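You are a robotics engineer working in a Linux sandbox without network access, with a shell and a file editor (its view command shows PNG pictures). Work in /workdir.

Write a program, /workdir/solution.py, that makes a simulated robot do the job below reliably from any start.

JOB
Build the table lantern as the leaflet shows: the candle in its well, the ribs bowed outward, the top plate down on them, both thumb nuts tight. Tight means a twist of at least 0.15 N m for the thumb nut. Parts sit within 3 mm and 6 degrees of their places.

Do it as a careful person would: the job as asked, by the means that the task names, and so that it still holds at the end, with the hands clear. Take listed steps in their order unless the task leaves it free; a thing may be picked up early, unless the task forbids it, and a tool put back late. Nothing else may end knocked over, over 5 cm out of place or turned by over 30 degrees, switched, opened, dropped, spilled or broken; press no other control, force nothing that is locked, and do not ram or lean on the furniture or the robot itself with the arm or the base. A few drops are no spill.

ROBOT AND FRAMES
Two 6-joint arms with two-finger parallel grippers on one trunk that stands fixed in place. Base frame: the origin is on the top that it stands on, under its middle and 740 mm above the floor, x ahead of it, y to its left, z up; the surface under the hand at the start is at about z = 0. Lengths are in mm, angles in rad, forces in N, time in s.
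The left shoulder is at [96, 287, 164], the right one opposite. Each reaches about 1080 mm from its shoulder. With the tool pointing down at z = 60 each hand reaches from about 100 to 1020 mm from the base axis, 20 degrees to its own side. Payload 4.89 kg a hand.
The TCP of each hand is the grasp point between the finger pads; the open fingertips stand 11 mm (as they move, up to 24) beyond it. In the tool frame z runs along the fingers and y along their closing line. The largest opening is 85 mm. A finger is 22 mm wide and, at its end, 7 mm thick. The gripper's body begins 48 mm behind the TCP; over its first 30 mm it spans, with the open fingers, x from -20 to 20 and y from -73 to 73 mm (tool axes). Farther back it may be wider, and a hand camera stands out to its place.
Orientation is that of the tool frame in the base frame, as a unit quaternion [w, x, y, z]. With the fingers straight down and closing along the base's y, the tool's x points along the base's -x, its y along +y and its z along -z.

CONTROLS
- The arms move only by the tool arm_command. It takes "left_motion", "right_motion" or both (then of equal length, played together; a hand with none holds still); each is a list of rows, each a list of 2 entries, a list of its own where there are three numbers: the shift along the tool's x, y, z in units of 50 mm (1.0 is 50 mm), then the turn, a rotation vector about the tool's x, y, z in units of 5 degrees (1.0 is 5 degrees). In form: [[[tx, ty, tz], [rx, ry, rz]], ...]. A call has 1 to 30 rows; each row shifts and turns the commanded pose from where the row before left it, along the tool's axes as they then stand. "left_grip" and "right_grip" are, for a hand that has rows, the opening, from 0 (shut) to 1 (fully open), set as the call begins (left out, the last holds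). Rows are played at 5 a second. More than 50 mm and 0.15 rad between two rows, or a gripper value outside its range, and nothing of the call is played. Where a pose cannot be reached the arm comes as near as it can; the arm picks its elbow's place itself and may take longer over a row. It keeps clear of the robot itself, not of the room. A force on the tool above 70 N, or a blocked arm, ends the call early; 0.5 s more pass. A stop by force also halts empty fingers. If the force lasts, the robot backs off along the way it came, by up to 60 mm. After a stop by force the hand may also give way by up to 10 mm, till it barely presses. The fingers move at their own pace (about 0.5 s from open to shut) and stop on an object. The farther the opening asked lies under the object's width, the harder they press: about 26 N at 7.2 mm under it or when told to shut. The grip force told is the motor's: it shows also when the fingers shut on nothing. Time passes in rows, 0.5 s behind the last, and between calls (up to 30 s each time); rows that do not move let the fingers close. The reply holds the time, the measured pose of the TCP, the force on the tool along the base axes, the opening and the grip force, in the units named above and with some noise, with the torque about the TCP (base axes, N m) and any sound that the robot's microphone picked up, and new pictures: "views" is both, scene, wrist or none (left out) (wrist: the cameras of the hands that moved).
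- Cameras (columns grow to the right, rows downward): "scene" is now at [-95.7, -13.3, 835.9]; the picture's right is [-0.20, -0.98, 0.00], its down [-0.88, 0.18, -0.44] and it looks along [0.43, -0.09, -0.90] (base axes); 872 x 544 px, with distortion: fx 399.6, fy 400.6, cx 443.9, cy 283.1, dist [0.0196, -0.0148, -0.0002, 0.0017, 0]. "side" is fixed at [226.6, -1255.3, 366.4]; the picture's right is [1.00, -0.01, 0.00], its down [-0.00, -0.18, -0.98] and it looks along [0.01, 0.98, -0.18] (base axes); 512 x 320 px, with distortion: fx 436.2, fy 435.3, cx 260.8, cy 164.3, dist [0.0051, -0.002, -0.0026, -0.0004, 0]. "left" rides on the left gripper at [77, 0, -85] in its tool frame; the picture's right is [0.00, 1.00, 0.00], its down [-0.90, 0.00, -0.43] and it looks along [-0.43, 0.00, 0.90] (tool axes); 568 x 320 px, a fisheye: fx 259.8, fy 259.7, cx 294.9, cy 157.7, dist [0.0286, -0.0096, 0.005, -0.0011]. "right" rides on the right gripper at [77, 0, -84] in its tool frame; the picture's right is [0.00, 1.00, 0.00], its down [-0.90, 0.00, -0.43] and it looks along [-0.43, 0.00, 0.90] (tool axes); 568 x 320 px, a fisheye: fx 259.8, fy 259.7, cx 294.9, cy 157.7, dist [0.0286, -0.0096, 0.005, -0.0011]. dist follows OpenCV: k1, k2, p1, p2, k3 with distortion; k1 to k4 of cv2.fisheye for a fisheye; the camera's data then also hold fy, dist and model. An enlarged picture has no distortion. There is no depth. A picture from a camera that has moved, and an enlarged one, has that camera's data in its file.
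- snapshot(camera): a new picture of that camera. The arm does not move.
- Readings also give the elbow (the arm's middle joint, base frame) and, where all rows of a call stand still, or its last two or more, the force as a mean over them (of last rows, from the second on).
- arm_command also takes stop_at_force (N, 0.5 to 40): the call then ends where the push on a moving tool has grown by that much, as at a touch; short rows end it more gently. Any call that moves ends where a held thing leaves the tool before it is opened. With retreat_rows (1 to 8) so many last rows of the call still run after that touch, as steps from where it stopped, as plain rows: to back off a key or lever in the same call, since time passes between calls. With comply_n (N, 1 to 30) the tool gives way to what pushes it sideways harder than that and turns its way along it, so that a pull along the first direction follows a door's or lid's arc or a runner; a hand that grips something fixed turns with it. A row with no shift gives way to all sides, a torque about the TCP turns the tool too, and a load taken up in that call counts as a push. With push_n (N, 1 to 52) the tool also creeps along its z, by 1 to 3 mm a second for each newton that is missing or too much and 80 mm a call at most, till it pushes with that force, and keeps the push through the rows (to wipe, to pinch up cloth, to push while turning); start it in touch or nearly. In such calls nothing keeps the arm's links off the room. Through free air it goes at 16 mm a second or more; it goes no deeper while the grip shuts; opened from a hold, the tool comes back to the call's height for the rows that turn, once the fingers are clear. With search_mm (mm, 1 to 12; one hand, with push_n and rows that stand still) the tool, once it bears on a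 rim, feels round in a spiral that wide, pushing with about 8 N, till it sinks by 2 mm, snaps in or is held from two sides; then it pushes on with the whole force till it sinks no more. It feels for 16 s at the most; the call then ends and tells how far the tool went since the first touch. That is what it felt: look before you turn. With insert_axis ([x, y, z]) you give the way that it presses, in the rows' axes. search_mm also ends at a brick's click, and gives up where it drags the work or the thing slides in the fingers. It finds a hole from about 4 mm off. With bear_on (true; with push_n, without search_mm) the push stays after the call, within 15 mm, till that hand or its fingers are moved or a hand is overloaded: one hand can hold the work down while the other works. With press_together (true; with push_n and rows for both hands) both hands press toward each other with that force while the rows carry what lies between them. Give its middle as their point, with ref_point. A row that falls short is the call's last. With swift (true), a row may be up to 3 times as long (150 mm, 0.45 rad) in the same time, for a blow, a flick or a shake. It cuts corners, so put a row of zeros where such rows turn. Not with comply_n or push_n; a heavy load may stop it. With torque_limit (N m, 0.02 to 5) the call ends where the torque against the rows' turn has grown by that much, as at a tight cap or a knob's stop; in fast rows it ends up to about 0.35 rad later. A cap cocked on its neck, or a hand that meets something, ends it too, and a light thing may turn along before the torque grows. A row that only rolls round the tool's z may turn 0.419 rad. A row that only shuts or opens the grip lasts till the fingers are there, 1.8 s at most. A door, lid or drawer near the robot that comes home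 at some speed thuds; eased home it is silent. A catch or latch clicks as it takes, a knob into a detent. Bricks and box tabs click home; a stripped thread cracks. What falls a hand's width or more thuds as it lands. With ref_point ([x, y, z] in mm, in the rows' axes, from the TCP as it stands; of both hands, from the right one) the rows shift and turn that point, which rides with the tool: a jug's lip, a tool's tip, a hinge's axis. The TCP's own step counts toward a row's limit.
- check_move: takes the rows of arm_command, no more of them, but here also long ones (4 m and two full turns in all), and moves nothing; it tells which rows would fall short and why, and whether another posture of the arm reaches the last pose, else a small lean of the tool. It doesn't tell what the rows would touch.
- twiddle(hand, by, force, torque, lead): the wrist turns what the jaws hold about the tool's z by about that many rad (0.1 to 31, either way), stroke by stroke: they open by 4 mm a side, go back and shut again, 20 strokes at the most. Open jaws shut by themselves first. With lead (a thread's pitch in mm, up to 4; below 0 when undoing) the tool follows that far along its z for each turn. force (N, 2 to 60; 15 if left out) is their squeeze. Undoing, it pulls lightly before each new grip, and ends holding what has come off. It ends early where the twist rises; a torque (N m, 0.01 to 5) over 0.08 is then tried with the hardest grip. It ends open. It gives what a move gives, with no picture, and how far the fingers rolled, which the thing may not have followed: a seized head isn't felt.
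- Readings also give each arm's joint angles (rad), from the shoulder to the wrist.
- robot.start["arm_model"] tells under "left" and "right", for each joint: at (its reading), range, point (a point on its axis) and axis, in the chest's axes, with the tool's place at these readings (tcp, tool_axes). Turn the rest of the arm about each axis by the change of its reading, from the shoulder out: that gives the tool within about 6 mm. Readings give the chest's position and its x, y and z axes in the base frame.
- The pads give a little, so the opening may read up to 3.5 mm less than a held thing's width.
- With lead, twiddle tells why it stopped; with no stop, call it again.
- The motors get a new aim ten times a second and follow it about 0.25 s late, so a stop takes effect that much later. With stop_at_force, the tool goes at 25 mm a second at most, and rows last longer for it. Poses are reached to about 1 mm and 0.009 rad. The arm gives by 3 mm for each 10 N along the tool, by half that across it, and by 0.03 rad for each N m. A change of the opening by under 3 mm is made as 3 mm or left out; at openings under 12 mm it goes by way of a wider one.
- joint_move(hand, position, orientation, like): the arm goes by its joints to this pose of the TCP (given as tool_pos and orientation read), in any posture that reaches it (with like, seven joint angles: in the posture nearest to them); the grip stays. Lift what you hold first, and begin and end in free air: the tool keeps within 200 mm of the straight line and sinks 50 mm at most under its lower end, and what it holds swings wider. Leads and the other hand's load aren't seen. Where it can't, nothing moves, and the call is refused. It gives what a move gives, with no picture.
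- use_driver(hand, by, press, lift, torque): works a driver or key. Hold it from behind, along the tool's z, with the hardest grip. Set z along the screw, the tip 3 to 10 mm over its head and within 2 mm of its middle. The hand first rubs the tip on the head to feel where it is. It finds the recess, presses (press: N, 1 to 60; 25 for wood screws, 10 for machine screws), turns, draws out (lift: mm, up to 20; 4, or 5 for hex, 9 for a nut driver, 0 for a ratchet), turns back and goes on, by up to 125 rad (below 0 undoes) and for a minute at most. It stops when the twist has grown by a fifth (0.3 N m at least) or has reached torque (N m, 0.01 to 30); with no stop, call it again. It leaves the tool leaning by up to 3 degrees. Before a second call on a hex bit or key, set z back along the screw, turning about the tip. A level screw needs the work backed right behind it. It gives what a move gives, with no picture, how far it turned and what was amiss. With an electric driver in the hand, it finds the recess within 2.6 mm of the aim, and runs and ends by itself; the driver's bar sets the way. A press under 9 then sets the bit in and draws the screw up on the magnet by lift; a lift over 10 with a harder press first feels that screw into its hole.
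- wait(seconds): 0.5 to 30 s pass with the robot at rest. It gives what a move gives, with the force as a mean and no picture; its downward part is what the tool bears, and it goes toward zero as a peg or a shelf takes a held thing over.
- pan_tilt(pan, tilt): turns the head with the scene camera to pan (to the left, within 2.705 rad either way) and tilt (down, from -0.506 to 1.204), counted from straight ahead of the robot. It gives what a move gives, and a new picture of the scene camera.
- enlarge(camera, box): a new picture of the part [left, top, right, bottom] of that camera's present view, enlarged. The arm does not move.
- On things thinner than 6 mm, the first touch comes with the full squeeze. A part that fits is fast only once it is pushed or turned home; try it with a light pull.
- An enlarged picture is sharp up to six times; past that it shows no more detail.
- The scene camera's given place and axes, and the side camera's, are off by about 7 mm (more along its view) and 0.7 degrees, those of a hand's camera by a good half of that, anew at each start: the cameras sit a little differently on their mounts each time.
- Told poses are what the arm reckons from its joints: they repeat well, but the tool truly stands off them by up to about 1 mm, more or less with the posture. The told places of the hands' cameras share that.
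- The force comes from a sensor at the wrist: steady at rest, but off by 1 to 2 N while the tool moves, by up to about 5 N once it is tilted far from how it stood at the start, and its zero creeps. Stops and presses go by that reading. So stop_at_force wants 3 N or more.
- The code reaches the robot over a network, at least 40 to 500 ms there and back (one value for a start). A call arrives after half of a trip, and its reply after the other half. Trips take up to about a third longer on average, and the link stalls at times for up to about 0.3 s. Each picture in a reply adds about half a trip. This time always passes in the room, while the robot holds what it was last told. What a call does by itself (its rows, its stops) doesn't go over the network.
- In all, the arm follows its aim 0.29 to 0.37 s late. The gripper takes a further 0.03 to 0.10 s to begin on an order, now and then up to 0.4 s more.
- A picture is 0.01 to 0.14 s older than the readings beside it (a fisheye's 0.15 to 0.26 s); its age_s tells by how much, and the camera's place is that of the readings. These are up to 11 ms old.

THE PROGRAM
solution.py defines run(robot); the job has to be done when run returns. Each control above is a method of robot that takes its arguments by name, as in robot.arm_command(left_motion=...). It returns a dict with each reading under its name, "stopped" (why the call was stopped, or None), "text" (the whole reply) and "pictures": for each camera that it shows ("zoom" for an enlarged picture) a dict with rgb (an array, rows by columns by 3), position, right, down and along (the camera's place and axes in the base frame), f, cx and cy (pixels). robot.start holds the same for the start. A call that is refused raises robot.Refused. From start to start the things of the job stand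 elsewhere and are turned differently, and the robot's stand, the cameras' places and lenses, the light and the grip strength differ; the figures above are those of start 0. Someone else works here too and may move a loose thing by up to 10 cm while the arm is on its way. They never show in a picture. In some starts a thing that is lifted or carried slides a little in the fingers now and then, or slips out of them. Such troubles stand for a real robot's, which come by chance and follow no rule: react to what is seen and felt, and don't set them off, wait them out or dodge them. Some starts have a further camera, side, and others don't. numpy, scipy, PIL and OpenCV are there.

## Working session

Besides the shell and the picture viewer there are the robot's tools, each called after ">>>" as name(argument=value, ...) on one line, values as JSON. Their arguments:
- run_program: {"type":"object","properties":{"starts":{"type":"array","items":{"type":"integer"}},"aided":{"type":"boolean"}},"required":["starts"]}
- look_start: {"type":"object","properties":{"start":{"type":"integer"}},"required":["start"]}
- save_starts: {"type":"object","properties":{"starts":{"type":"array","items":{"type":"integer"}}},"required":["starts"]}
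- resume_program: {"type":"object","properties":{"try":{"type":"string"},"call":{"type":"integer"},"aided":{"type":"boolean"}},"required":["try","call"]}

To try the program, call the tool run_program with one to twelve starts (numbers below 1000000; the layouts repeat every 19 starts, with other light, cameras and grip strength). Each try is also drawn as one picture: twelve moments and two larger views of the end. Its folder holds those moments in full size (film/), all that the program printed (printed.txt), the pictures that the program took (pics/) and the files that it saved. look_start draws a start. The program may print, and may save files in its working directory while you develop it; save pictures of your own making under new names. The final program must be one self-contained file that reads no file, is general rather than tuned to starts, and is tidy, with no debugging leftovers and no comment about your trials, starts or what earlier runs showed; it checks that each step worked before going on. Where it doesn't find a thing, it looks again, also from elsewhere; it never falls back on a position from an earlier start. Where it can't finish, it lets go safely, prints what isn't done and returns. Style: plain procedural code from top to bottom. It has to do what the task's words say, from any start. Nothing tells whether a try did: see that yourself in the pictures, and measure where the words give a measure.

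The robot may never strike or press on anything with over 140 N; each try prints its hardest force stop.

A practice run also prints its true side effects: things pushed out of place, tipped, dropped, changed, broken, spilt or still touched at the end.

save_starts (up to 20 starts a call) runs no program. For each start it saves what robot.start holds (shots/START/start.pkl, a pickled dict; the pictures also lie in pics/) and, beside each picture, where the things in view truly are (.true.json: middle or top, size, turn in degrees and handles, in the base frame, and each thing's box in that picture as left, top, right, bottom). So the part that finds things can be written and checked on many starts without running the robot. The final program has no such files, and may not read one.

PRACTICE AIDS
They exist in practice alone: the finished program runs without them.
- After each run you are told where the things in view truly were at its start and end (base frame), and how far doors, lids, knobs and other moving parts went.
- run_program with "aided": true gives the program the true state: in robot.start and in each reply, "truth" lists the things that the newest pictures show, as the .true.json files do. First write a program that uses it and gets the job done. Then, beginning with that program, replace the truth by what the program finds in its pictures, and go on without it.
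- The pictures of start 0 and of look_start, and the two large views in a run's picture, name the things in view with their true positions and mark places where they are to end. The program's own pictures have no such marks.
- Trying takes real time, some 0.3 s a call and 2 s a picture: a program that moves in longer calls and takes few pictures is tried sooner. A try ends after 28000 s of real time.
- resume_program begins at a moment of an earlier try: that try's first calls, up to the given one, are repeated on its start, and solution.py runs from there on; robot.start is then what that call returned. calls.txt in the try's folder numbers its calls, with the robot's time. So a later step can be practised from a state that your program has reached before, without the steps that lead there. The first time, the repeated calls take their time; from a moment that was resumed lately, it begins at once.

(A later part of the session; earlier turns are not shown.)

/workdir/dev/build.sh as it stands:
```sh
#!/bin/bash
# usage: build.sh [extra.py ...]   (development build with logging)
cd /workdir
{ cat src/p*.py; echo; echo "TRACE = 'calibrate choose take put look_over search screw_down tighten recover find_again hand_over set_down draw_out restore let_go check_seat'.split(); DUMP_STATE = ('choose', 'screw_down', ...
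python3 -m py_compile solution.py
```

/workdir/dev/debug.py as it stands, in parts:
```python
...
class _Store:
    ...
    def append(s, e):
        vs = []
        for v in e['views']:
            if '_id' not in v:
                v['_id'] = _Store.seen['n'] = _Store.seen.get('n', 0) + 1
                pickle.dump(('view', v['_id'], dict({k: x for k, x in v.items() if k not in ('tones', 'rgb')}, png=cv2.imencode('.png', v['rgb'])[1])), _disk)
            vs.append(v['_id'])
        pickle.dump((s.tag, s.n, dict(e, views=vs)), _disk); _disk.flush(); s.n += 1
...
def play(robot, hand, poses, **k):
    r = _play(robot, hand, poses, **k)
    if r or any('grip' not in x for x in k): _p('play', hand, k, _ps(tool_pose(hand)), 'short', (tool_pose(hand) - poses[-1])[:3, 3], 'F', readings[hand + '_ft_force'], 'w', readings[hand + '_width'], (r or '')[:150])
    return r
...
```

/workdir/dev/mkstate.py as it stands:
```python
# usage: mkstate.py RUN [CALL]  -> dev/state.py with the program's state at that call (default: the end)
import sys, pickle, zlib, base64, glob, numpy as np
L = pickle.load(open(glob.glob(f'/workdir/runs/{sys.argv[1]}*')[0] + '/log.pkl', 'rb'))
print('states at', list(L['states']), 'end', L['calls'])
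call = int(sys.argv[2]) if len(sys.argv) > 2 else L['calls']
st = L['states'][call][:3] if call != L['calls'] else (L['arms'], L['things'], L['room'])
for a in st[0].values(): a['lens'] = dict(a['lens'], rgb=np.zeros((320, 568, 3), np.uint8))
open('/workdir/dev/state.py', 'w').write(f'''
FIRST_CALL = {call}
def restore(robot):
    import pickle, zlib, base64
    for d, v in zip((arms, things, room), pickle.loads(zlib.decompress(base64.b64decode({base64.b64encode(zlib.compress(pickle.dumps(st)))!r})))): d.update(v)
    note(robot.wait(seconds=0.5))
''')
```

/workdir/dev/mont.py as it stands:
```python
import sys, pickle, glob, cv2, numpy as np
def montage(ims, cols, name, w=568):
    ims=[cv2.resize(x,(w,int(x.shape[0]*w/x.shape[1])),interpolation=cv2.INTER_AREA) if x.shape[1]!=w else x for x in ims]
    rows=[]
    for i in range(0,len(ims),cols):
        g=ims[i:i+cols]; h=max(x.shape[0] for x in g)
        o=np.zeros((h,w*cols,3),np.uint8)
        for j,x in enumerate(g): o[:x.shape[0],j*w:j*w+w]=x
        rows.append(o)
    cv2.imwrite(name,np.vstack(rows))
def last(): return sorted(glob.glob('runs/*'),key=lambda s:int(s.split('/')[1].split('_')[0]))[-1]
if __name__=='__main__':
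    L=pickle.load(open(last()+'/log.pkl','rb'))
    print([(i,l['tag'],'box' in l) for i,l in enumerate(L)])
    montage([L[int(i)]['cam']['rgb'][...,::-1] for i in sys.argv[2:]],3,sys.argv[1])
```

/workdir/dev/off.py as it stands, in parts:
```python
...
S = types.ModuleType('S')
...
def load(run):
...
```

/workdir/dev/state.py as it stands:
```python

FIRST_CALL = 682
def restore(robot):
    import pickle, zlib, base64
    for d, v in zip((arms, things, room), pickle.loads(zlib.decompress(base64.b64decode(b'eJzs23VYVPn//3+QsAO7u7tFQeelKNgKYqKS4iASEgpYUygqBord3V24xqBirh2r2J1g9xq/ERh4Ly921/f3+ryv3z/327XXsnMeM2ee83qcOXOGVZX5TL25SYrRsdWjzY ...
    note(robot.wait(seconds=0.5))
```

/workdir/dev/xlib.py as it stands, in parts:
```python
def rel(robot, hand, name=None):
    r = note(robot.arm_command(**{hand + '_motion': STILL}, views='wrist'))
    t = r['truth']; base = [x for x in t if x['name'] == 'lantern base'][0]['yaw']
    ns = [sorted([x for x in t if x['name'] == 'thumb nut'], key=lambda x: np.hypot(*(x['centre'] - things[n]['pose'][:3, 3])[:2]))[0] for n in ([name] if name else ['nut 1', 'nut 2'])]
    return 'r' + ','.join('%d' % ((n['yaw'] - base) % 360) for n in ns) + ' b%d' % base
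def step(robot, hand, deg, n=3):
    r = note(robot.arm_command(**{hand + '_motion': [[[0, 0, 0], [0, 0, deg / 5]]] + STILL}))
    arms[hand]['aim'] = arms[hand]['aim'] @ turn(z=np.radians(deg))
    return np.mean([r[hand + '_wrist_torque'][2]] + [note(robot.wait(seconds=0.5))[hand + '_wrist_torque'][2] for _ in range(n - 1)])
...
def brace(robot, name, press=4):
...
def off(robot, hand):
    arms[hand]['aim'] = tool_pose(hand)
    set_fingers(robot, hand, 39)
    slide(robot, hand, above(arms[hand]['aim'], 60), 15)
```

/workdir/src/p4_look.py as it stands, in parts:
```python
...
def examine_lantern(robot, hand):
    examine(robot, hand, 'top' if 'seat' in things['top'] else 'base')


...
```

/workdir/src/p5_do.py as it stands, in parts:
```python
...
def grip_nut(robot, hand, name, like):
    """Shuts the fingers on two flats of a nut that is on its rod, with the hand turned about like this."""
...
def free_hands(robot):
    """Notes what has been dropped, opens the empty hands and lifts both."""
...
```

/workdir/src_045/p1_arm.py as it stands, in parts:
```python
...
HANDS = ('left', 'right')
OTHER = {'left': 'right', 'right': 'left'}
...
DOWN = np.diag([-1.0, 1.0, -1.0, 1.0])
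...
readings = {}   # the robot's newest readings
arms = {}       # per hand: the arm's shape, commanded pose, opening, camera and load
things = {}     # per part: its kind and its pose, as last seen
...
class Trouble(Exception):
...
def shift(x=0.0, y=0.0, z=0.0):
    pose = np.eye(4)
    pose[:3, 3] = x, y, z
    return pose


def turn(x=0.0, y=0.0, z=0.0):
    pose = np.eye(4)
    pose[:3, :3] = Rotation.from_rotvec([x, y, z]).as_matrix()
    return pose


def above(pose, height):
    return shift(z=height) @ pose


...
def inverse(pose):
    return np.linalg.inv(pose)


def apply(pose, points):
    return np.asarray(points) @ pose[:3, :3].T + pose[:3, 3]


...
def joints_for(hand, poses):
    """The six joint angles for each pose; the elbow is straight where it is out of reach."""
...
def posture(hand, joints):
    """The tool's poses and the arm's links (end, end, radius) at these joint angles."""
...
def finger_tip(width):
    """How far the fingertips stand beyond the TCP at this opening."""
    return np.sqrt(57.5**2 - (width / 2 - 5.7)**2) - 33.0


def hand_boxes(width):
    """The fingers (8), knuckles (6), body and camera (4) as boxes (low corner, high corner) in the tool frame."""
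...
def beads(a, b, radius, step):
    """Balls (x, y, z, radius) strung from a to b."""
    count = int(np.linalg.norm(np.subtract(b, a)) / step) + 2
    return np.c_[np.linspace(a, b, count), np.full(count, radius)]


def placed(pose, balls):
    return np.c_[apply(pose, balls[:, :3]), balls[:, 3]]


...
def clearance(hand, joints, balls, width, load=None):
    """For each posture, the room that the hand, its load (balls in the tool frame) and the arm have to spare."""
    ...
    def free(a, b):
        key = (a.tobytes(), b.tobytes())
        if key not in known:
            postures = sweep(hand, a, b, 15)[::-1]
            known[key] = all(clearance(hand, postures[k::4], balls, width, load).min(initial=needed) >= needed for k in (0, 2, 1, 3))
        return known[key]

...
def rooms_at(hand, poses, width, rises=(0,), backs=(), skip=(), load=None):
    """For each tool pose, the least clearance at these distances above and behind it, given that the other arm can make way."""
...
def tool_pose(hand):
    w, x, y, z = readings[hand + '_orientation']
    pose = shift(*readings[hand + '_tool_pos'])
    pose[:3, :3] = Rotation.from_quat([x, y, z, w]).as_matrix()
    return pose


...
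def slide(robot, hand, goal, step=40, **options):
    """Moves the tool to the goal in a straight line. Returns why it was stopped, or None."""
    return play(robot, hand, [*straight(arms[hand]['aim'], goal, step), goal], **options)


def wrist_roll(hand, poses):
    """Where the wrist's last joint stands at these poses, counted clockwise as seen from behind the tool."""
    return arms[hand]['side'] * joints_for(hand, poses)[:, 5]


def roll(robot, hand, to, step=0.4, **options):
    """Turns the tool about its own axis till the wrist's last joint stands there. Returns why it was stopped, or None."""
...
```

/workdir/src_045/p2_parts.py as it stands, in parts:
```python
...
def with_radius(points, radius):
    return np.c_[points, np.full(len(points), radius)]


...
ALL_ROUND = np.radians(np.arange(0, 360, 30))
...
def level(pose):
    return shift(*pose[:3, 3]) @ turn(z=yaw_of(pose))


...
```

```bash
cd /workdir; cat dev/off.py | head -50; cat > dev/t33.py <<'EOF'
import sys; sys.path.insert(0,'/workdir/dev')
from off import *
import pickle,glob
def hand_points(width):
    pts=[]
    for lo,hi in S.hand_boxes(width):
        g=np.stack(np.meshgrid(*[np.linspace(a,b,int((b-a)/8)+2) for a,b in zip(lo,hi)]),-1).reshape(-1,3)
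        pts.append(g[((g==lo)|(g==hi)).any(1)])
    return S.with_radius(np.vstack(pts),0)
HP=hand_points(39)
for run in sys.argv[1:]:
    L=pickle.load(open(glob.glob(f'/workdir/runs/{run}*')[0]+'/log.pkl','rb'))
    for d,v in zip((S.arms,S.things,S.room),(L['arms'],L['things'],L['room'])): d.clear(); d.update(v)
    for h in S.HANDS: S.arms[h]['width']=39
    for name in ('nut 1','nut 2'):
        nut,top=S.things[name]['pose'],S.things['top']['pose']; side=np.sign((S.inverse(top)@nut)[0,3])
        out=[]
        for spot in ((28,28),(24,34),(20,40),(32,36)):
            best=(-99,)
            spots=S.apply(top,[[side*spot[0],y*spot[1],6] for y in (-1,1)])
            rests=np.array([S.shift(*p)@S.turn(z=hd)@S.turn(y=t)@S.DOWN@S.turn(z=sp)@S.shift(z=-S.finger_tip(0)) for p in spots for hd in S.ALL_ROUND for t in (0.55,0.75,0.95) for sp in S.ALL_ROUND[::3]])
            grips=np.array([S.level(nut)@S.turn(z=-y)@S.NUT_GRASP for y in S.ALL_ROUND])
            for hand in S.HANDS:
                other=S.OTHER[hand]
                alone=S.rooms_at(other,S.above(rests,6),0,(0,25,200)); free=S.above(rests[alone>2],6)
                if not len(free): continue
                joints=S.joints_for(other,free); rolls=S.wrist_roll(hand,grips)
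                sp=[]
                for g,p in zip(grips,S.joints_for(hand,grips)):
                    links=S.posture(hand,p)[1]
                    balls=np.vstack([S.beads(a[0],b[0],r,30) for a,b,r in links[1:]]+[S.placed(g,HP)])
                    sp.append(S.clearance(other,joints,balls,0))
                sp=np.array(sp); sp=np.min([np.roll(sp,-k,0) for k in range(0,3)],0)
                sp[(rolls<-2.8)|(rolls>1.8)|(S.rooms_at(hand,grips,39,(3,60),skip=[name])<0)]=-99
                i,j=np.unravel_index(sp.argmax(),sp.shape)
                best=max(best,(round(sp.max()),hand,(S.inverse(top)@free[j])[:3,2].round(1).tolist()))
            out.append((spot,best))
        print(run,name,out)
EOF
timeout 550 python3 dev/t33.py 046_start159 044_start143
```

```text
import sys, pickle, glob, cv2, numpy as np, time, types
np.set_printoptions(suppress=True, precision=2, linewidth=200)
S = types.ModuleType('S')
src = ''.join(open(f).read() for f in sorted(glob.glob('/workdir/src/p*.py')))
exec(compile(src, 'src', 'exec'), S.__dict__)
sys.path.insert(0, '/workdir/dev')
from mont import montage
def load(run):
    L = pickle.load(open(glob.glob(f'/workdir/runs/{run}*')[0] + '/log.pkl', 'rb'))
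    stream = glob.glob(f'/workdir/runs/{run}*')[0] + '/log.stream'
    if 'fits' not in L:
        L['fits'], L['spots'], V = [], [], {}
        with open(stream, 'rb') as f:
            while f.peek(1):
                tag, n, e = pickle.load(f)
                if tag == 'view': e['rgb'] = cv2.imdecode(e.pop('png'), 1); V[n] = e
                else: e['views'] = [V[i] for i in e['views']]; L[tag].append(e)
    for k in ('arms', 'room', 'things'):
        getattr(S, k).clear(); getattr(S, k).update(L[k])
    return L
def use(e):
    for h in S.HANDS: S.arms[h]['mount'] = e['mount'][h]
    if 'room' in e:
        S.room.clear(); S.room.update({k: (dict(v) if isinstance(v, dict) else np.copy(v)) for k, v in e['room'].items()})
def ps(T): return '(%.1f %.1f %.1f|%.1f t%.1f)' % (*T[:3, 3], np.degrees(S.yaw_of(T)), np.degrees(np.arccos(np.clip(abs(T[2, 2]), 0, 1))))
def show(m): return ' '.join('%.2f(%d %d|%d)' % (s, *p[:2, 3], np.degrees(S.yaw_of(p))) for s, p in m)
def draw(view, kind, pose, balls=np.zeros((0, 4)), size=568):
    im = np.ascontiguousarray(view['rgb'][..., ::-1]); k = size / im.shape[1]
    im = cv2.resize(im, None, fx=k, fy=k, interpolation=cv2.INTER_CUBIC)
    f = S.find_edges(view, S.eye_of(view), S.EDGES[kind], pose, balls, 0.6)
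    if f is not None:
        px = S.project(view, S.apply(pose, f[0])); ok = f[4] & (abs(((px - f[1]) * f[2]).sum(1) / f[3]) < 0.3)
        for p, o in zip(px, ok): cv2.circle(im, tuple(np.round(((p + 0.5) * k - 0.5) * 16).astype(int)), 20, (0, 255, 0) if o else (0, 0, 255), -1, cv2.LINE_AA, 4)
    return im
import copy
def state(L, call):
    for d,v in zip((S.arms,S.things,S.room,S.readings), copy.deepcopy(L['states'][call])): d.clear(); d.update(v)
046_start159 nut 1 [((28, 28), (-13, 'right', [0.2, 0.5, -0.9])), ((24, 34), (-11, 'right', [0.2, 0.5, -0.9])), ((20, 40), (-11, 'left', [0.0, -0.5, -0.9])), ((32, 36), (-9, 'right', [0.6, 0.4, -0.7]))]
046_start159 nut 2 [((28, 28), (-12, 'right', [-0.3, 0.4, -0.9])), ((24, 34), (-12, 'right', [-0.0, 0.5, -0.9])), ((20, 40), (-11, 'right', [-0.2, -0.5, -0.9])), ((32, 36), (-9, 'left', [-0.6, -0.4, -0.7]))]
044_start143 nut 1 [((28, 28), (-13, 'right', [0.1, -0.5, -0.9])), ((24, 34), (-11, 'right', [-0.3, 0.4, -0.9])), ((20, 40), (-11, 'right', [-0.3, 0.4, -0.9])), ((32, 36), (-8, 'right', [-0.5, -0.4, -0.7]))]
044_start143 nut 2 [((28, 28), (-12, 'left', [0.2, 0.5, -0.9])), ((24, 34), (-11, 'left', [0.2, 0.5, -0.9])), ((20, 40), (-11, 'right', [0.1, -0.5, -0.9])), ((32, 36), (-9, 'left', [0.5, 0.4, -0.7]))]
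```

```bash
cd /workdir; python3 dev/mkstate.py 046_start159 682 >/dev/null; sed -i 's/^FIRST_CALL = 682/FIRST_CALL = 672/' dev/state.py; cat > dev/x21.py <<'EOF'

def num(robot, hand, name): return int(rel(robot, hand, name).split()[0][1:])
def wiggle(robot, who, moves):
    aim = arms[who]['aim'].copy()
    for m in moves: play(robot, who, [m(aim)] * 3 + [aim] * 2)
def explore(robot, name, hand, other, grip, limit=130):
    four = [(1, 0), (0, 1), (-1, 0), (0, -1)]
    methods = [('bear side', lambda: wiggle(robot, other, [lambda a, d=d: shift(1.5 * d[0], 1.5 * d[1]) @ a for d in four])),
               ('nut side', lambda: wiggle(robot, hand, [lambda a, d=d: shift(1.5 * d[0], 1.5 * d[1]) @ a for d in four])),
               ('nut tilt', lambda: wiggle(robot, hand, [lambda a, d=d: a @ shift(z=18) @ turn(0.05 * d[0], 0.05 * d[1]) @ shift(z=-18) for d in four])),
               ('nut up/down', lambda: wiggle(robot, hand, [lambda a, d=d: above(a, d) for d in (3, -5)])),
               ('bear more', lambda: wiggle(robot, other, [lambda a: above(a, -9)])),
               ('bear less', lambda: wiggle(robot, other, [lambda a: above(a, 3.5)]))]
    grip_nut(robot, hand, name, grip)
    r = r0 = num(robot, hand, name); line = ['r%d' % r]; still = 0; turn_ = 0
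    while (r0 - r + 20) % 360 < limit:
        t = step(robot, hand, 4, 2); n = num(robot, hand, name); line.append('%d:%.2f' % (n, t))
        still = still + 1 if (r - n + 180) % 360 - 180 < 2 else 0; r = n
        if still >= 2:
            print(*line); line = []; passed = False
            for k in range(len(methods)):
                words, method = methods[(k + turn_) % len(methods)]
                off(robot, hand); examine_lantern(robot, hand); grip_nut(robot, hand, name, grip)
                t0 = step(robot, hand, 5, 1); method(); t1 = step(robot, hand, 0, 1); t2 = step(robot, hand, 4, 1); n = num(robot, hand, name)
                print('   ', words, '%.2f %.2f %.2f' % (t0, t1, t2), rel(robot, hand), readings[other + '_ft_force'])
                if (r - n + 180) % 360 - 180 >= 4: passed = True; r = n; still = 0; break
            turn_ += 1
            if not passed: break
    print(*line); off(robot, hand)
def run(robot):
    restore(robot)
    for h in HANDS: arms[h]['aim'] = tool_pose(h)
    h = min(HANDS, key=lambda h: np.linalg.norm(arms[h]['aim'][:3, 3] - things['nut 2']['pose'][:3, 3])); off(robot, h)
    for name in ('nut 2', 'nut 1'):
        hand, other, grip = brace(robot, name)
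        print(name, rel(robot, hand), 'zero %.2f' % step(robot, hand, 0))
        explore(robot, name, hand, other, grip, 200 if name == 'nut 2' else 150)
        slide(robot, other, above(arms[other]['aim'], 40), 10); free_hands(robot)
EOF
dev/build.sh dev/state.py dev/xlib.py dev/x21.py
```

```text
(no output)
```

>>> resume_program(try="046_start159", call=672, aided=true)

```text
start 159: the program ran to its end; ended at 2114 s after 638 calls; force stops 0; side effects: none; picture: runs/056_start159/film.png
truly, at the start (base frame, mm): lantern base middle [272.0, 78.0, 78.0], turned -34.0 degrees; electric candle middle [563.0, 390.0, 35.0], turned -177.0 degrees; lantern rib middle [320.0, 226.0, 75.0], turned 90.0 degrees; lantern rib middle [365.0, 226.0, 75.0], turned 90.0 degrees; lantern rib middle [410.0, 226.0, 75.0], turned 90.0 degrees; lantern rib middle [320.0, -127.0, 75.0], turned -90.0 degrees; lantern rib middle [365.0, -127.0, 75.0], turned -90.0 degrees; lantern rib middle [410.0, -127.0, 75.0], turned -90.0 degrees; top plate middle [464.0, -337.0, 24.0], turned -52.0 degrees; thumb nut middle [358.0, 322.0, 8.0], turned 111.0 degrees; thumb nut middle [420.0, 328.0, 8.0], turned 50.0 degrees; leaflet middle [605.0, 56.0, 133.0], turned -87.0 degrees; axle cap middle [390.0, -470.0, 9.0], turned -90.0 degrees
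truly, at the end (base frame, mm): lantern base middle [278.0, 67.0, 78.0], turned -51.0 degrees; electric candle middle [278.0, 67.0, 41.0], turned 111.0 degrees; lantern rib middle [320.0, 102.0, 75.0], turned 40.0 degrees; lantern rib middle [269.0, 121.0, 75.0], turned 99.0 degrees; lantern rib middle [329.0, 48.0, 75.0], turned -21.0 degrees; lantern rib middle [236.0, 33.0, 75.0], turned -141.0 degrees; lantern rib middle [227.0, 87.0, 75.0], turned 159.0 degrees; lantern rib middle [287.0, 14.0, 75.0], turned -81.0 degrees; top plate middle [278.0, 67.0, 162.0], turned -50.0 degrees; thumb nut middle [244.0, 109.0, 151.0], turned 130.0 degrees; thumb nut middle [312.0, 26.0, 151.0], turned -55.0 degrees; leaflet middle [605.0, 56.0, 133.0], turned -87.0 degrees
nut 2 r197,82 b-34 zero 0.04
r81 78:0.05 74:0.09 70:0.04 66:0.04 62:0.05 58:0.05 54:0.06 50:0.06 46:0.05 42:0.15 42:0.24 42:0.22
    bear side 0.32 0.18 0.25 r198,42 b-36 [2.3, 0.7, 9.5]
    nut side 0.29 0.14 0.24 r197,41 b-36 [2.8, 1.0, 9.6]
    nut tilt 0.33 0.14 0.25 r198,42 b-37 [2.5, 1.1, 9.3]
    nut up/down 0.31 0.18 0.25 r197,41 b-37 [2.8, 1.3, 9.3]
    bear more 0.30 0.06 0.10 r197,37 b-37 [3.0, 0.2, 10.1]
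33:0.09 29:0.28 29:0.24 30:0.22
    nut side 0.26 0.19 0.26 r197,29 b-38 [1.9, 1.7, 9.8]
    nut tilt 0.27 0.14 0.25 r198,30 b-39 [2.8, 0.2, 9.6]
    nut up/down 0.28 0.17 0.28 r198,29 b-39 [2.9, 0.4, 9.4]
    bear more 0.27 0.09 0.06 r198,25 b-39 [3.0, 0.5, 9.4]
21:0.08 17:0.11 13:0.04 9:0.07 5:0.06 2:0.08 1:0.19 0:0.21
    nut tilt 0.31 0.16 0.24 r199,0 b-41 [2.6, 0.4, 9.7]
    nut up/down 0.31 0.22 0.25 r198,0 b-41 [2.7, 1.0, 9.8]
    bear more 0.31 0.05 0.14 r198,355 b-42 [3.4, -0.2, 9.7]
355:0.26 355:0.21
    nut up/down 0.34 0.20 0.27 r198,355 b-43 [3.2, 0.5, 9.9]
    bear more 0.34 0.12 0.25 r198,354 b-43 [2.9, 0.4, 9.9]
    bear less 0.33 0.25 0.26 r198,354 b-44 [2.0, -0.1, 9.4]
    bear side 0.34 0.13 0.23 r199,351 b-44 [1.8, 1.8, 9.1]
351:0.21 352:0.20
    bear more 0.32 0.25 0.27 r199,351 b-45 [3.0, 2.9, 9.3]
    bear less 0.31 0.24 0.27 r199,351 b-45 [2.5, 0.1, 9.0]
    bear side 0.34 0.22 0.28 r199,351 b-46 [3.6, 2.4, 9.6]
    nut side 0.33 0.18 0.27 r199,351 b-47 [3.4, 1.0, 9.8]
    nut tilt 0.33 0.18 0.25 r198,351 b-47 [3.2, 0.2, 9.2]
    nut up/down 0.34 0.21 0.27 r199,351 b-48 [3.1, 0.5, 9.5]

nut 1 r199,353 b-48 zero 0.05
r199 195:0.09 191:0.08 190:0.30 189:0.28
    bear side 0.33 0.21 0.28 r189,353 b-48 [0.8, -5.1, 14.3]
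    nut side 0.35 0.21 0.27 r189,353 b-48 [0.4, -4.6, 14.4]
    nut tilt 0.34 0.15 0.29 r189,353 b-48 [0.9, -4.5, 14.1]
    nut up/down 0.35 0.23 0.26 r190,354 b-49 [0.6, -4.2, 14.8]
    bear more 0.33 0.06 0.13 r186,354 b-49 [-0.1, -2.2, 15.7]
    bear less 0.15 0.11 0.35 r182,355 b-49 [-0.8, -2.8, 14.4]
182:0.24 181:0.22
    nut side 0.35 0.21 0.27 r181,355 b-49 [1.0, -3.8, 14.2]
    nut tilt 0.32 0.23 0.27 r182,356 b-50 [1.2, -3.9, 14.8]
    nut up/down 0.33 0.26 0.24 r182,356 b-50 [0.9, -3.8, 14.9]
    bear more 0.35 0.10 0.30 r180,355 b-50 [2.7, -3.7, 15.4]
    bear less 0.34 0.18 0.28 r180,355 b-50 [-0.6, -2.7, 14.9]
    bear side 0.35 0.26 0.28 r181,356 b-51 [1.5, -5.4, 14.6]
```

```bash
cd /workdir; wc -l src/*.py; cat dev/build.sh; cat src/p1_arm.py
```

```text
  457 src/p1_arm.py
  152 src/p2_parts.py
  412 src/p3_see.py
  328 src/p4_look.py
  562 src/p5_do.py
 1911 total
#!/bin/bash
# usage: build.sh [extra.py ...]   (development build with logging)
cd /workdir
{ cat src/p*.py; echo; echo "TRACE = 'calibrate choose take put look_over search screw_down tighten recover find_again hand_over set_down draw_out restore let_go check_seat'.split(); DUMP_STATE = ('choose', 'screw_down', 'tighten', 'recover')"; for f in "$@"; do cat $f; done; cat dev/debug.py; } > solution.py
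python3 -m py_compile solution.py
"""Builds the table lantern: candle, six ribs, top plate, two thumb nuts.

Lengths are in mm and angles in rad. A pose is a 4 x 4 matrix in the base frame.
"""
import cv2
import numpy as np
from scipy import ndimage
from scipy.spatial import cKDTree
from scipy.spatial.distance import cdist
from scipy.spatial.transform import Rotation

HANDS = ('left', 'right')
OTHER = {'left': 'right', 'right': 'left'}
UP = np.array([0, 0, 1.0])
DOWN = np.diag([-1.0, 1.0, -1.0, 1.0])
STILL = [[[0, 0, 0], [0, 0, 0]]]
NO_BALLS = np.zeros((0, 4))

readings = {}   # the robot's newest readings
arms = {}       # per hand: the arm's shape, commanded pose, opening, camera and load
things = {}     # per part: its kind and its pose, as last seen
room = {}       # the walls and whatever else stays put
dice = np.random.default_rng(0)


class Trouble(Exception):
    """A step did not go as it should."""


# ---------------------------------------------------------------- poses

def shift(x=0.0, y=0.0, z=0.0):
    pose = np.eye(4)
    pose[:3, 3] = x, y, z
    return pose


def turn(x=0.0, y=0.0, z=0.0):
    pose = np.eye(4)
    pose[:3, :3] = Rotation.from_rotvec([x, y, z]).as_matrix()
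    return pose


def above(pose, height):
    return shift(z=height) @ pose


def behind(pose, distance):
    return pose @ shift(z=-distance)


def inverse(pose):
    return np.linalg.inv(pose)


def apply(pose, points):
    return np.asarray(points) @ pose[:3, :3].T + pose[:3, 3]


def unit(vectors):
    return vectors / (np.linalg.norm(vectors, axis=-1, keepdims=True) + 1e-12)


def rotvec(pose):
    return Rotation.from_matrix(pose[..., :3, :3]).as_rotvec()


def yaw_of(pose):
    return np.arctan2(pose[1, 0], pose[0, 0])


def apart(a, b):
    """Distance and angle between two poses."""
    return np.linalg.norm(a[:3, 3] - b[:3, 3]), np.linalg.norm(rotvec(inverse(a) @ b))


def straight(a, b, step):
    """Poses from a (left out) to b along a line, at most step apart."""
    distance, angle = apart(a, b)
    count = max(1, int(np.ceil(max(distance / step, angle / min(0.14, step / 150)))))
    spin, way = rotvec(inverse(a) @ b), b[:3, 3] - a[:3, 3]
    return [shift(*way * k / count) @ a @ turn(*spin * k / count) for k in range(1, count + 1)]


# ---------------------------------------------------------------- the arms' shape

def arm_shape(start, hand):
    """Link lengths and joint ranges, from the robot's own model."""
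    model = start['arm_model'][hand]
    points, axes = np.array(model['point']), np.array(model['axis'])
    in_plane = points - np.outer((points - points[0]) @ axes[1], axes[1])
    return dict(foot=points[0] + start['chest position'], side=np.sign(axes[0][2]),
                upper=np.linalg.norm(in_plane[3] - in_plane[1]),
                fore=np.linalg.norm(in_plane[4] - in_plane[3]),
                offset=(points[5] - points[0]) @ axes[1],
                wrist=abs((points[6] - points[5]) @ axes[5]),
                tool=abs((model['tcp'] - points[5]) @ axes[6]),
                range=np.delete(np.array(model['range']), 2, 0))


def joints_for(hand, poses):
    """The six joint angles for each pose; the elbow is straight where it is out of reach."""
    arm = arms[hand]
    poses = np.reshape(poses, (-1, 4, 4))
    x, z = poses[:, :3, 0], poses[:, :3, 2]
    wrist = poses[:, :3, 3] - arm['tool'] * z - arm['foot']
    sine = arm['offset'] / np.hypot(*wrist[:, :2].T)
    heading = np.arctan2(wrist[:, 1], wrist[:, 0]) - np.arcsin(sine.clip(-1, 1))
    ahead = np.c_[np.cos(heading), np.sin(heading), 0 * heading]
    across = np.cross(UP, ahead)
    link = unit(np.cross(z, across))
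    reach = wrist - arm['wrist'] * link
    out, up = (reach * ahead).sum(1), reach[:, 2]
    cosine = (out**2 + up**2 - arm['upper']**2 - arm['fore']**2) / (2 * arm['upper'] * arm['fore'])
    elbow = np.arccos(cosine.clip(-1, 1)) * (abs(sine) < 0.95)
    lean = np.arctan2(out, up) - np.arctan2(arm['fore'] * np.sin(elbow), arm['upper'] + arm['fore'] * np.cos(elbow))
    pitch = lean + elbow + np.arctan2(link[:, 2], (link * ahead).sum(1))
    swing = np.arccos((arm['side'] * (z * across).sum(1)).clip(-1, 1))
    roll = np.arctan2(-(x * np.cross(z, link)).sum(1), -(x * link).sum(1))
    return np.c_[arm['side'] * heading, lean, elbow, pitch, swing, arm['side'] * roll]


def joints_now(hand):
    return joints_for(hand, arms[hand]['aim'])[0]


def posture(hand, joints):
    """The tool's poses and the arm's links (end, end, radius) at these joint angles."""
    arm = arms[hand]
    heading, lean, elbow, pitch, swing, roll = np.reshape(joints, (-1, 6)).T[..., None]
    side = arm['side']
    ahead = np.hstack([np.cos(heading), side * np.sin(heading), 0 * heading])
    inward = side * np.cross(UP, ahead)
    foot = arm['foot'] + 0 * ahead
    bend = foot + arm['upper'] * (np.sin(lean) * ahead + np.cos(lean) * UP)
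    end = bend + arm['fore'] * (np.sin(lean + elbow) * ahead + np.cos(lean + elbow) * UP)
    link = np.cos(lean + elbow - pitch) * ahead - np.sin(lean + elbow - pitch) * UP
    z = np.cos(swing) * inward + side * np.sin(swing) * np.cross(inward, link)
    x = -np.cos(roll) * link - side * np.sin(roll) * np.cross(z, link)
    knuckle = end + abs(arm['offset']) * inward
    wrist = knuckle + arm['wrist'] * link
    poses = np.tile(np.eye(4), (len(z), 1, 1))
    poses[:, :3] = np.stack([x, np.cross(z, x), z, wrist + arm['tool'] * z], axis=2)
    links = [(foot - 130 * UP, foot + 15 * UP, 76), (foot, foot + 160 * inward, 68),
             (foot + 138 * inward, bend + 138 * inward, 60), (bend + 160 * inward, bend, 66),
             (bend + 7 * inward, end + 7 * inward, 52), (end - 20 * inward, knuckle, 48),
             (knuckle - 30 * link, wrist, 48), (wrist - 30 * z, wrist + (arm['tool'] - 165) * z, 44)]
    return poses, links


def finger_tip(width):
    """How far the fingertips stand beyond the TCP at this opening."""
    return np.sqrt(57.5**2 - (width / 2 - 5.7)**2) - 33.0


def hand_boxes(width):
    """The fingers (8), knuckles (6), body and camera (4) as boxes (low corner, high corner) in the tool frame."""
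    face, tip = width / 2, finger_tip(width)
    knee = tip - 44.5
    finger = np.array([[[-11, face, knee + 5], [11, face + 7, tip]],
                       [[-7.5, face, knee], [7.5, face + 13.5, tip - 6]],
                       [[-14.5, face, knee - 13], [14.5, face + 20, knee + 4]],
                       [[-14, face, knee - 13], [14, face + 32, knee - 1]],
                       [[-14, 0, knee - 28], [14, face / 2 + 52, knee - 13]],
                       [[-14, 0, -95], [14, face / 4 + 64, knee - 28]],
                       [[-19.5, 0, -90], [19.5, max(face + 14, 20), knee - 8]]])
    mirrored = np.sort(finger * [1, -1, 1], axis=1)
    body = [[[-58, -18, -170], [38, 18, -77]], [[-29, -29, -170], [29, 29, -85]], [[-18, -41, -170], [18, 41, -85]],
            [[30, -20, -115], [100, 20, -76]]]
    return np.vstack([finger[:4], mirrored[:4], finger[4:], mirrored[4:], body])


# ---------------------------------------------------------------- keeping clear

def beads(a, b, radius, step):
    """Balls (x, y, z, radius) strung from a to b."""
    count = int(np.linalg.norm(np.subtract(b, a)) / step) + 2
    return np.c_[np.linspace(a, b, count), np.full(count, radius)]


def placed(pose, balls):
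    return np.c_[apply(pose, balls[:, :3]), balls[:, 3]]


def foot_balls(hand):
    return beads(arms[hand]['foot'] - 130 * UP, arms[hand]['foot'] + 15 * UP, 98, 30)


def arm_balls(hand, joints):
    """An arm with its hand, as balls."""
    poses, links = posture(hand, joints)
    face = arms[hand]['width'] / 2
    balls = [foot_balls(hand)] + [beads(a[0], b[0], radius + 15, 30) for a, b, radius in links[1:]]
    palm = [beads([0, -45, -65], [0, 45, -65], 42, 30), beads([0, 0, -110], [0, 0, -140], 58, 30), beads([0, 0, -95], [78, 0, -95], 40, 30)]
    fingers = [beads([0, side * (face + 2), 10], [0, side * (face + 17), -30], 20, 12) for side in (-1, 1)]
    return np.vstack(balls + [placed(poses[0], np.vstack(palm + fingers))])


def obstacles(hand, other_at=None, skip=()):
    """All that this hand's arm has to keep clear of, as balls; of the other arm just the foot, unless its joints are given."""
    balls = [*room['fixed'].values(), foot_balls(OTHER[hand]) if other_at is None else arm_balls(OTHER[hand], other_at)]
    return np.vstack(balls + [placed(thing['pose'], BALLS[thing['kind']]) for name, thing in things.items()
                              if name not in skip and name != arms[hand]['load']])


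def link_gap(a, b, points):
    """Distances from points (n or 1, m, 3) to the segments from a to b (n, 3)."""
    way, to = (b - a)[:, None], points - a[:, None]
    along = np.clip((to * way).sum(2) / (way * way).sum(2), 0, 1)
    return np.linalg.norm(to - along[..., None] * way, axis=2)


def clearance(hand, joints, balls, width, load=None):
    """For each posture, the room that the hand, its load (balls in the tool frame) and the arm have to spare."""
    joints = np.reshape(joints, (-1, 6))
    arm, (_, lean, elbow, pitch, swing, _) = arms[hand], joints.T
    out = arm['upper'] * np.sin(lean) + arm['fore'] * np.sin(lean + elbow) + arm['wrist'] * np.cos(lean + elbow - pitch)
    # How far the joints are from their stops, and from the postures in which the arm could flip over.
    leeway = np.c_[joints - arm['range'][:, 0], arm['range'][:, 1] - joints,
                   (elbow - 0.15) / 3, 1.35 - abs(swing - np.pi / 2), (out - 40) / 400].min(1)
    valid = leeway > 0
    result = np.where(valid, 200 * leeway - 10, -1000)
    if not valid.any():
        return result
    poses, links = posture(hand, joints[valid])
    boxes = hand_boxes(width)
    corners = np.array([[box[i, 0], box[j, 1], box[k, 2], 0] for box in boxes for i, j, k in np.ndindex(2, 2, 2)])
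    outer = corners if load is None else np.vstack([corners, load])
    points = outer[:, :3] @ poses[:, :3, :3].transpose(0, 2, 1) + poses[:, None, :3, 3]
    gaps = [8 * (points[..., 2] - outer[:, 3] - room['floor']).min(1), (room['walls'] - points[..., :2]).min((1, 2)) - 15]
    for index, (a, b, radius) in enumerate(links):
        if index > 0:
            gaps.append((link_gap(a, b, balls[None, :, :3]) - balls[:, 3]).min(1) - radius - 5)
            gaps.append((room['walls'] - np.maximum(a, b)[:, :2]).min(1) - radius - 10)
            gaps.append(np.minimum(a, b)[:, 2] - radius - 10)
        if index < 5:
            gaps.append((link_gap(a, b, points) - outer[:, 3]).min(1) - radius - 15)
        if index < 3:
            gaps += [link_gap(a, b, np.stack([c, d], 1)).min(1) - radius - size - 10 for c, d, size in links[5:]]
    gaps = np.min(gaps, axis=0)
    for index, pose in enumerate(poses):
        near = placed(inverse(pose), balls)
        near = near[np.linalg.norm(near[:, :3], axis=1) - near[:, 3] < 190]
        if len(near):
            outside = np.maximum(boxes[:, None, 0] - near[:, :3], near[:, :3] - boxes[:, None, 1])
            distance = np.linalg.norm(np.maximum(outside, 0), axis=2) + np.minimum(outside.max(2), 0)
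            gaps[index] = min(gaps[index], (distance - near[:, 3]).min())
            if load is not None:
                distance = np.linalg.norm(load[:, None, :3] - near[:, :3], axis=2)
                gaps[index] = min(gaps[index], (distance - near[:, 3] - load[:, 3:]).min())
    result[valid] = np.minimum(result[valid], gaps)
    return result


def load_balls(hand):
    """What the hand carries, as balls in the tool frame, with room for it to slide in the fingers."""
    name = arms[hand]['load']
    if name is None:
        return None
    balls = placed(arms[hand]['hold'], BALLS[things[name]['kind']][::2])
    return np.vstack([balls, balls[1::2] + [0, 0, 25, 0]])


def sweep(hand, a, b, step):
    """Postures along the straight joint move from a (left out) to b, the tool going at most step (or a row's turn) between them."""
    poses = posture(hand, np.linspace(a, b, 60))[0]
    lengths = np.linalg.norm(np.diff(poses[:, :3, 3], axis=0), axis=1) / step
    angles = np.linalg.norm(rotvec(inverse(poses[:-1]) @ poses[1:]), axis=1) / 0.14
    gone = np.r_[0, np.cumsum(np.maximum(np.maximum(lengths, angles), abs(b - a).max() / 59 / 0.2) + 1e-9)]
    shares = np.interp(np.linspace(0, gone[-1], int(gone[-1]) + 2), gone, np.linspace(0, 1, 60))
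    return a + shares[1:, None] * (b - a)


def find_route(hand, goal, balls, width, margin=12.0):
    """Postures that lead from where the arm is to the goal pose without touching anything, or None."""
    arm, load = arms[hand], load_balls(hand)
    ends = joints_for(hand, [arm['aim'], goal])
    spare = clearance(hand, ends, balls, width, load)
    if spare[1] < 0:
        return None
    needed = max(min(margin, spare.min() - 1), -25)
    known = {}

    def free(a, b):
        key = (a.tobytes(), b.tobytes())
        if key not in known:
            postures = sweep(hand, a, b, 15)[::-1]
            known[key] = all(clearance(hand, postures[k::4], balls, width, load).min(initial=needed) >= needed for k in (0, 2, 1, 3))
        return known[key]

    def raised(pose, height):
        return shift(z=max(0, height - pose[2, 3])) @ pose

    routes = [[ends[0], *joints_for(hand, [raised(arm['aim'], height), raised(goal, height)]), ends[1]]
              for height in (0, 120, 200, 260, 330, 400, 480)]
    for route in routes:
        if all(free(a, b) for a, b in zip(route, route[1:])):
            return route
    exits = [[route[k] for route in routes if free(ends[k - 1], route[k])] for k in (1, 2)]
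    for attempt in range(300 if all(exits) else 0):
        first, last = (options[dice.integers(len(options))] for options in exits)
        via = first + dice.random() * (last - first) + dice.normal(size=6) * [0.5, 0.4, 0.5, 0, 0, 0.5]
        via[3] = via[1] + via[2] + (first + last)[1:4] @ [-0.5, -0.5, 0.5]
        if clearance(hand, via, balls, width, load)[0] >= needed and free(first, via) and free(via, last):
            return [ends[0], first, via, last, ends[1]]
    return find_route(hand, goal, balls, width, 3.0) if needed > 3 else None


def plan(hand, goal, later=(), width=None, alone=False):
    """Routes (hand, postures) that bring this hand to the goal and leave it room for later poses; or None.
    The other arm first makes way if it has to, unless this hand is to move alone."""
    other, width = OTHER[hand], width or arms[hand]['width']
    joints, now = joints_for(hand, [arms[hand]['aim'], goal, *later]), joints_now(other)
    needed = [np.vstack([arm_balls(hand, each) for each in postures]) for postures in (joints[1:], np.linspace(*joints[:2], 5)[:-1])]

    def gaps(park):
        balls = arm_balls(other, park)
        return np.array([(cdist(balls[:, :3], mine[:, :3]) - balls[:, 3:] - mine[:, 3]).min() for mine in needed])

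    parks, in_the_way = now[None], obstacles(other, joints[0])
    if not alone and gaps(now).min() < 40:
        parks = np.array([[heading, lean, elbow, lean + elbow, np.pi / 2, np.clip(now[5], -1.5, 1.5)]
                          for heading in np.arange(-2.0, 2.01, 0.2)
                          for lean, elbow in ((0.1, 1.3), (0.05, 0.8), (-0.25, 1.5), (-0.3, 0.9), (-0.6, 1.5), (0.4, 0.5))])
        parks = np.vstack([now, parks[clearance(other, parks, in_the_way, arms[other]['width'], load_balls(other)) > 10]])
    merits = np.array([np.minimum(gaps(park), 70) @ [1, 0.5] - 12 * abs(park - now)[:3].sum() for park in parks])
    for index in np.argsort(-merits)[:5]:
        park = parks[index]
        if clearance(hand, joints[1:], arm_balls(other, park), width).min() > (-5 if alone else 0):
            aside = find_route(other, posture(other, park)[0][0], in_the_way, arms[other]['width']) if index else []
            route = aside is not None and find_route(hand, goal, obstacles(hand, park), width)
            if route:
                return [(other, aside), (hand, route)]
    return None


def rooms_at(hand, poses, width, rises=(0,), backs=(), skip=(), load=None):
    """For each tool pose, the least clearance at these distances above and behind it, given that the other arm can make way."""
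    poses, balls = np.reshape(poses, (-1, 4, 4)), obstacles(hand, None, skip)
    spare = np.full(len(poses), 1000.0)
    for moved in [above(poses, rise) for rise in rises] + [behind(poses, back) for back in backs]:
        open_ = spare > -5
        spare[open_] = np.minimum(spare[open_], clearance(hand, joints_for(hand, moved[open_]), balls, width, load))
    return spare


def effort(hand, poses):
    """How far the arm's joints are from each pose."""
    return abs(joints_for(hand, poses) - joints_now(hand)) @ [2, 1, 1, 0, 1, 0.5]


# ---------------------------------------------------------------- moving

def note(reply):
    readings.update({key: value for key, value in reply.items() if key != 'pictures'})
    return reply


def tool_pose(hand):
    w, x, y, z = readings[hand + '_orientation']
    pose = shift(*readings[hand + '_tool_pos'])
    pose[:3, :3] = Rotation.from_quat([x, y, z, w]).as_matrix()
    return pose


def follow(hand):
    """Corrects the commanded pose from the readings where the arm has ended up off it, and keeps track of the load."""
    arm, aim, told = arms[hand], arms[hand]['aim'], tool_pose(hand)
    distance, angle = apart(aim, told)
    if distance > 1.5:
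        aim[:3, 3] = told[:3, 3]
    if angle > 0.012:
        aim[:3, :3] = told[:3, :3]
    if arm['load']:
        things[arm['load']]['pose'] = told @ arm['hold']


def play(robot, hand, poses, **options):
    """Leads the tool through the poses. Returns why it was stopped, or None."""
    arm = arms[hand]
    whole = np.array([arm['aim'], *poses])
    for first in range(0, len(poses), 30):
        chain = whole[first:first + 31]
        steps = inverse(chain[:-1]) @ chain[1:]
        rows = [[(step[:3, 3] / 50).tolist(), (np.degrees(rotvec(step)) / 5).tolist()] for step in steps]
        reply = note(robot.arm_command(**{hand + '_motion': rows}, **options))
        arm['aim'] = chain[-1].copy()
        follow(hand)
        if arm['load'] and 'left the tool' in (reply['stopped'] or ''):
            raise Trouble(f'the {arm["load"]} has slipped out of the fingers')
        if reply['stopped']:
            return reply['stopped']
    return None


def slide(robot, hand, goal, step=40, **options):
    """Moves the tool to the goal in a straight line. Returns why it was stopped, or None."""
    return play(robot, hand, [*straight(arms[hand]['aim'], goal, step), goal], **options)


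def wrist_roll(hand, poses):
    """Where the wrist's last joint stands at these poses, counted clockwise as seen from behind the tool."""
    return arms[hand]['side'] * joints_for(hand, poses)[:, 5]


def roll(robot, hand, to, step=0.4, **options):
    """Turns the tool about its own axis till the wrist's last joint stands there. Returns why it was stopped, or None."""
    angle = to - wrist_roll(hand, arms[hand]['aim'])[0]
    count = min(int(abs(angle) / step) + 1, 29)
    rows = [[[0, 0, 0], [0, 0, np.degrees(angle / count) / 5]]] * count
    reply = note(robot.arm_command(**{hand + '_motion': rows + STILL}, **options))
    arms[hand]['aim'] = arms[hand]['aim'] @ turn(z=angle)
    follow(hand)
    return reply['stopped']


def set_fingers(robot, hand, width):
    note(robot.arm_command(**{hand + '_motion': STILL * 2, hand + '_grip': width / 85}))
    arms[hand]['width'] = max(readings[hand + '_width'], 0.0)
    follow(hand)


def drive(robot, routes):
    """Takes the arms along their routes, one after the other."""
    for hand, route in routes:
        legs = [posture(hand, sweep(hand, a, b, 45))[0] for a, b in zip(route, route[1:]) if abs(a - b).max() > 1e-6]
        if legs:
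            stopped = play(robot, hand, [pose for leg in legs for pose in (*leg, leg[-1])])
            distance, angle = apart(tool_pose(hand), legs[-1][-1])
            if stopped or distance > 8 or angle > 0.03:
                raise Trouble(f'the {hand} arm did not get there: {stopped}')


def go(robot, hand, goal, later=(), alone=False):
    """Takes the tool to the goal pose by a free way."""
    routes = plan(hand, goal, later, alone=alone)
    if routes is None:
        raise Trouble(f'the {hand} arm has no free way')
    drive(robot, routes)


def rise(robot, hand, height):
    """Lifts the hand to this height, or as far as it has room. Where it is hemmed in, it steps aside."""
    arm, balls = arms[hand], obstacles(hand, joints_now(OTHER[hand]))
    for attempt in range(3):
        if arm['aim'][2, 3] > height - 10:
            return
        steps = [shift(*aside) @ arm['aim'] for aside in polygon(20, 12)]
        spare = clearance(hand, joints_for(hand, steps), balls, arm['width'], load_balls(hand))
        if attempt and spare.max() > 3:
            slide(robot, hand, steps[spare.argmax()], 10)
        poses = np.array([arm['aim'], *straight(arm['aim'], above(arm['aim'], height - arm['aim'][2, 3]), 25)])
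        spare = clearance(hand, joints_for(hand, poses), balls, arm['width'])
        count = np.cumprod(spare > min(spare[0], 2) - 2).sum()
        play(robot, hand, [*poses[1:count], poses[count - 1]])
```

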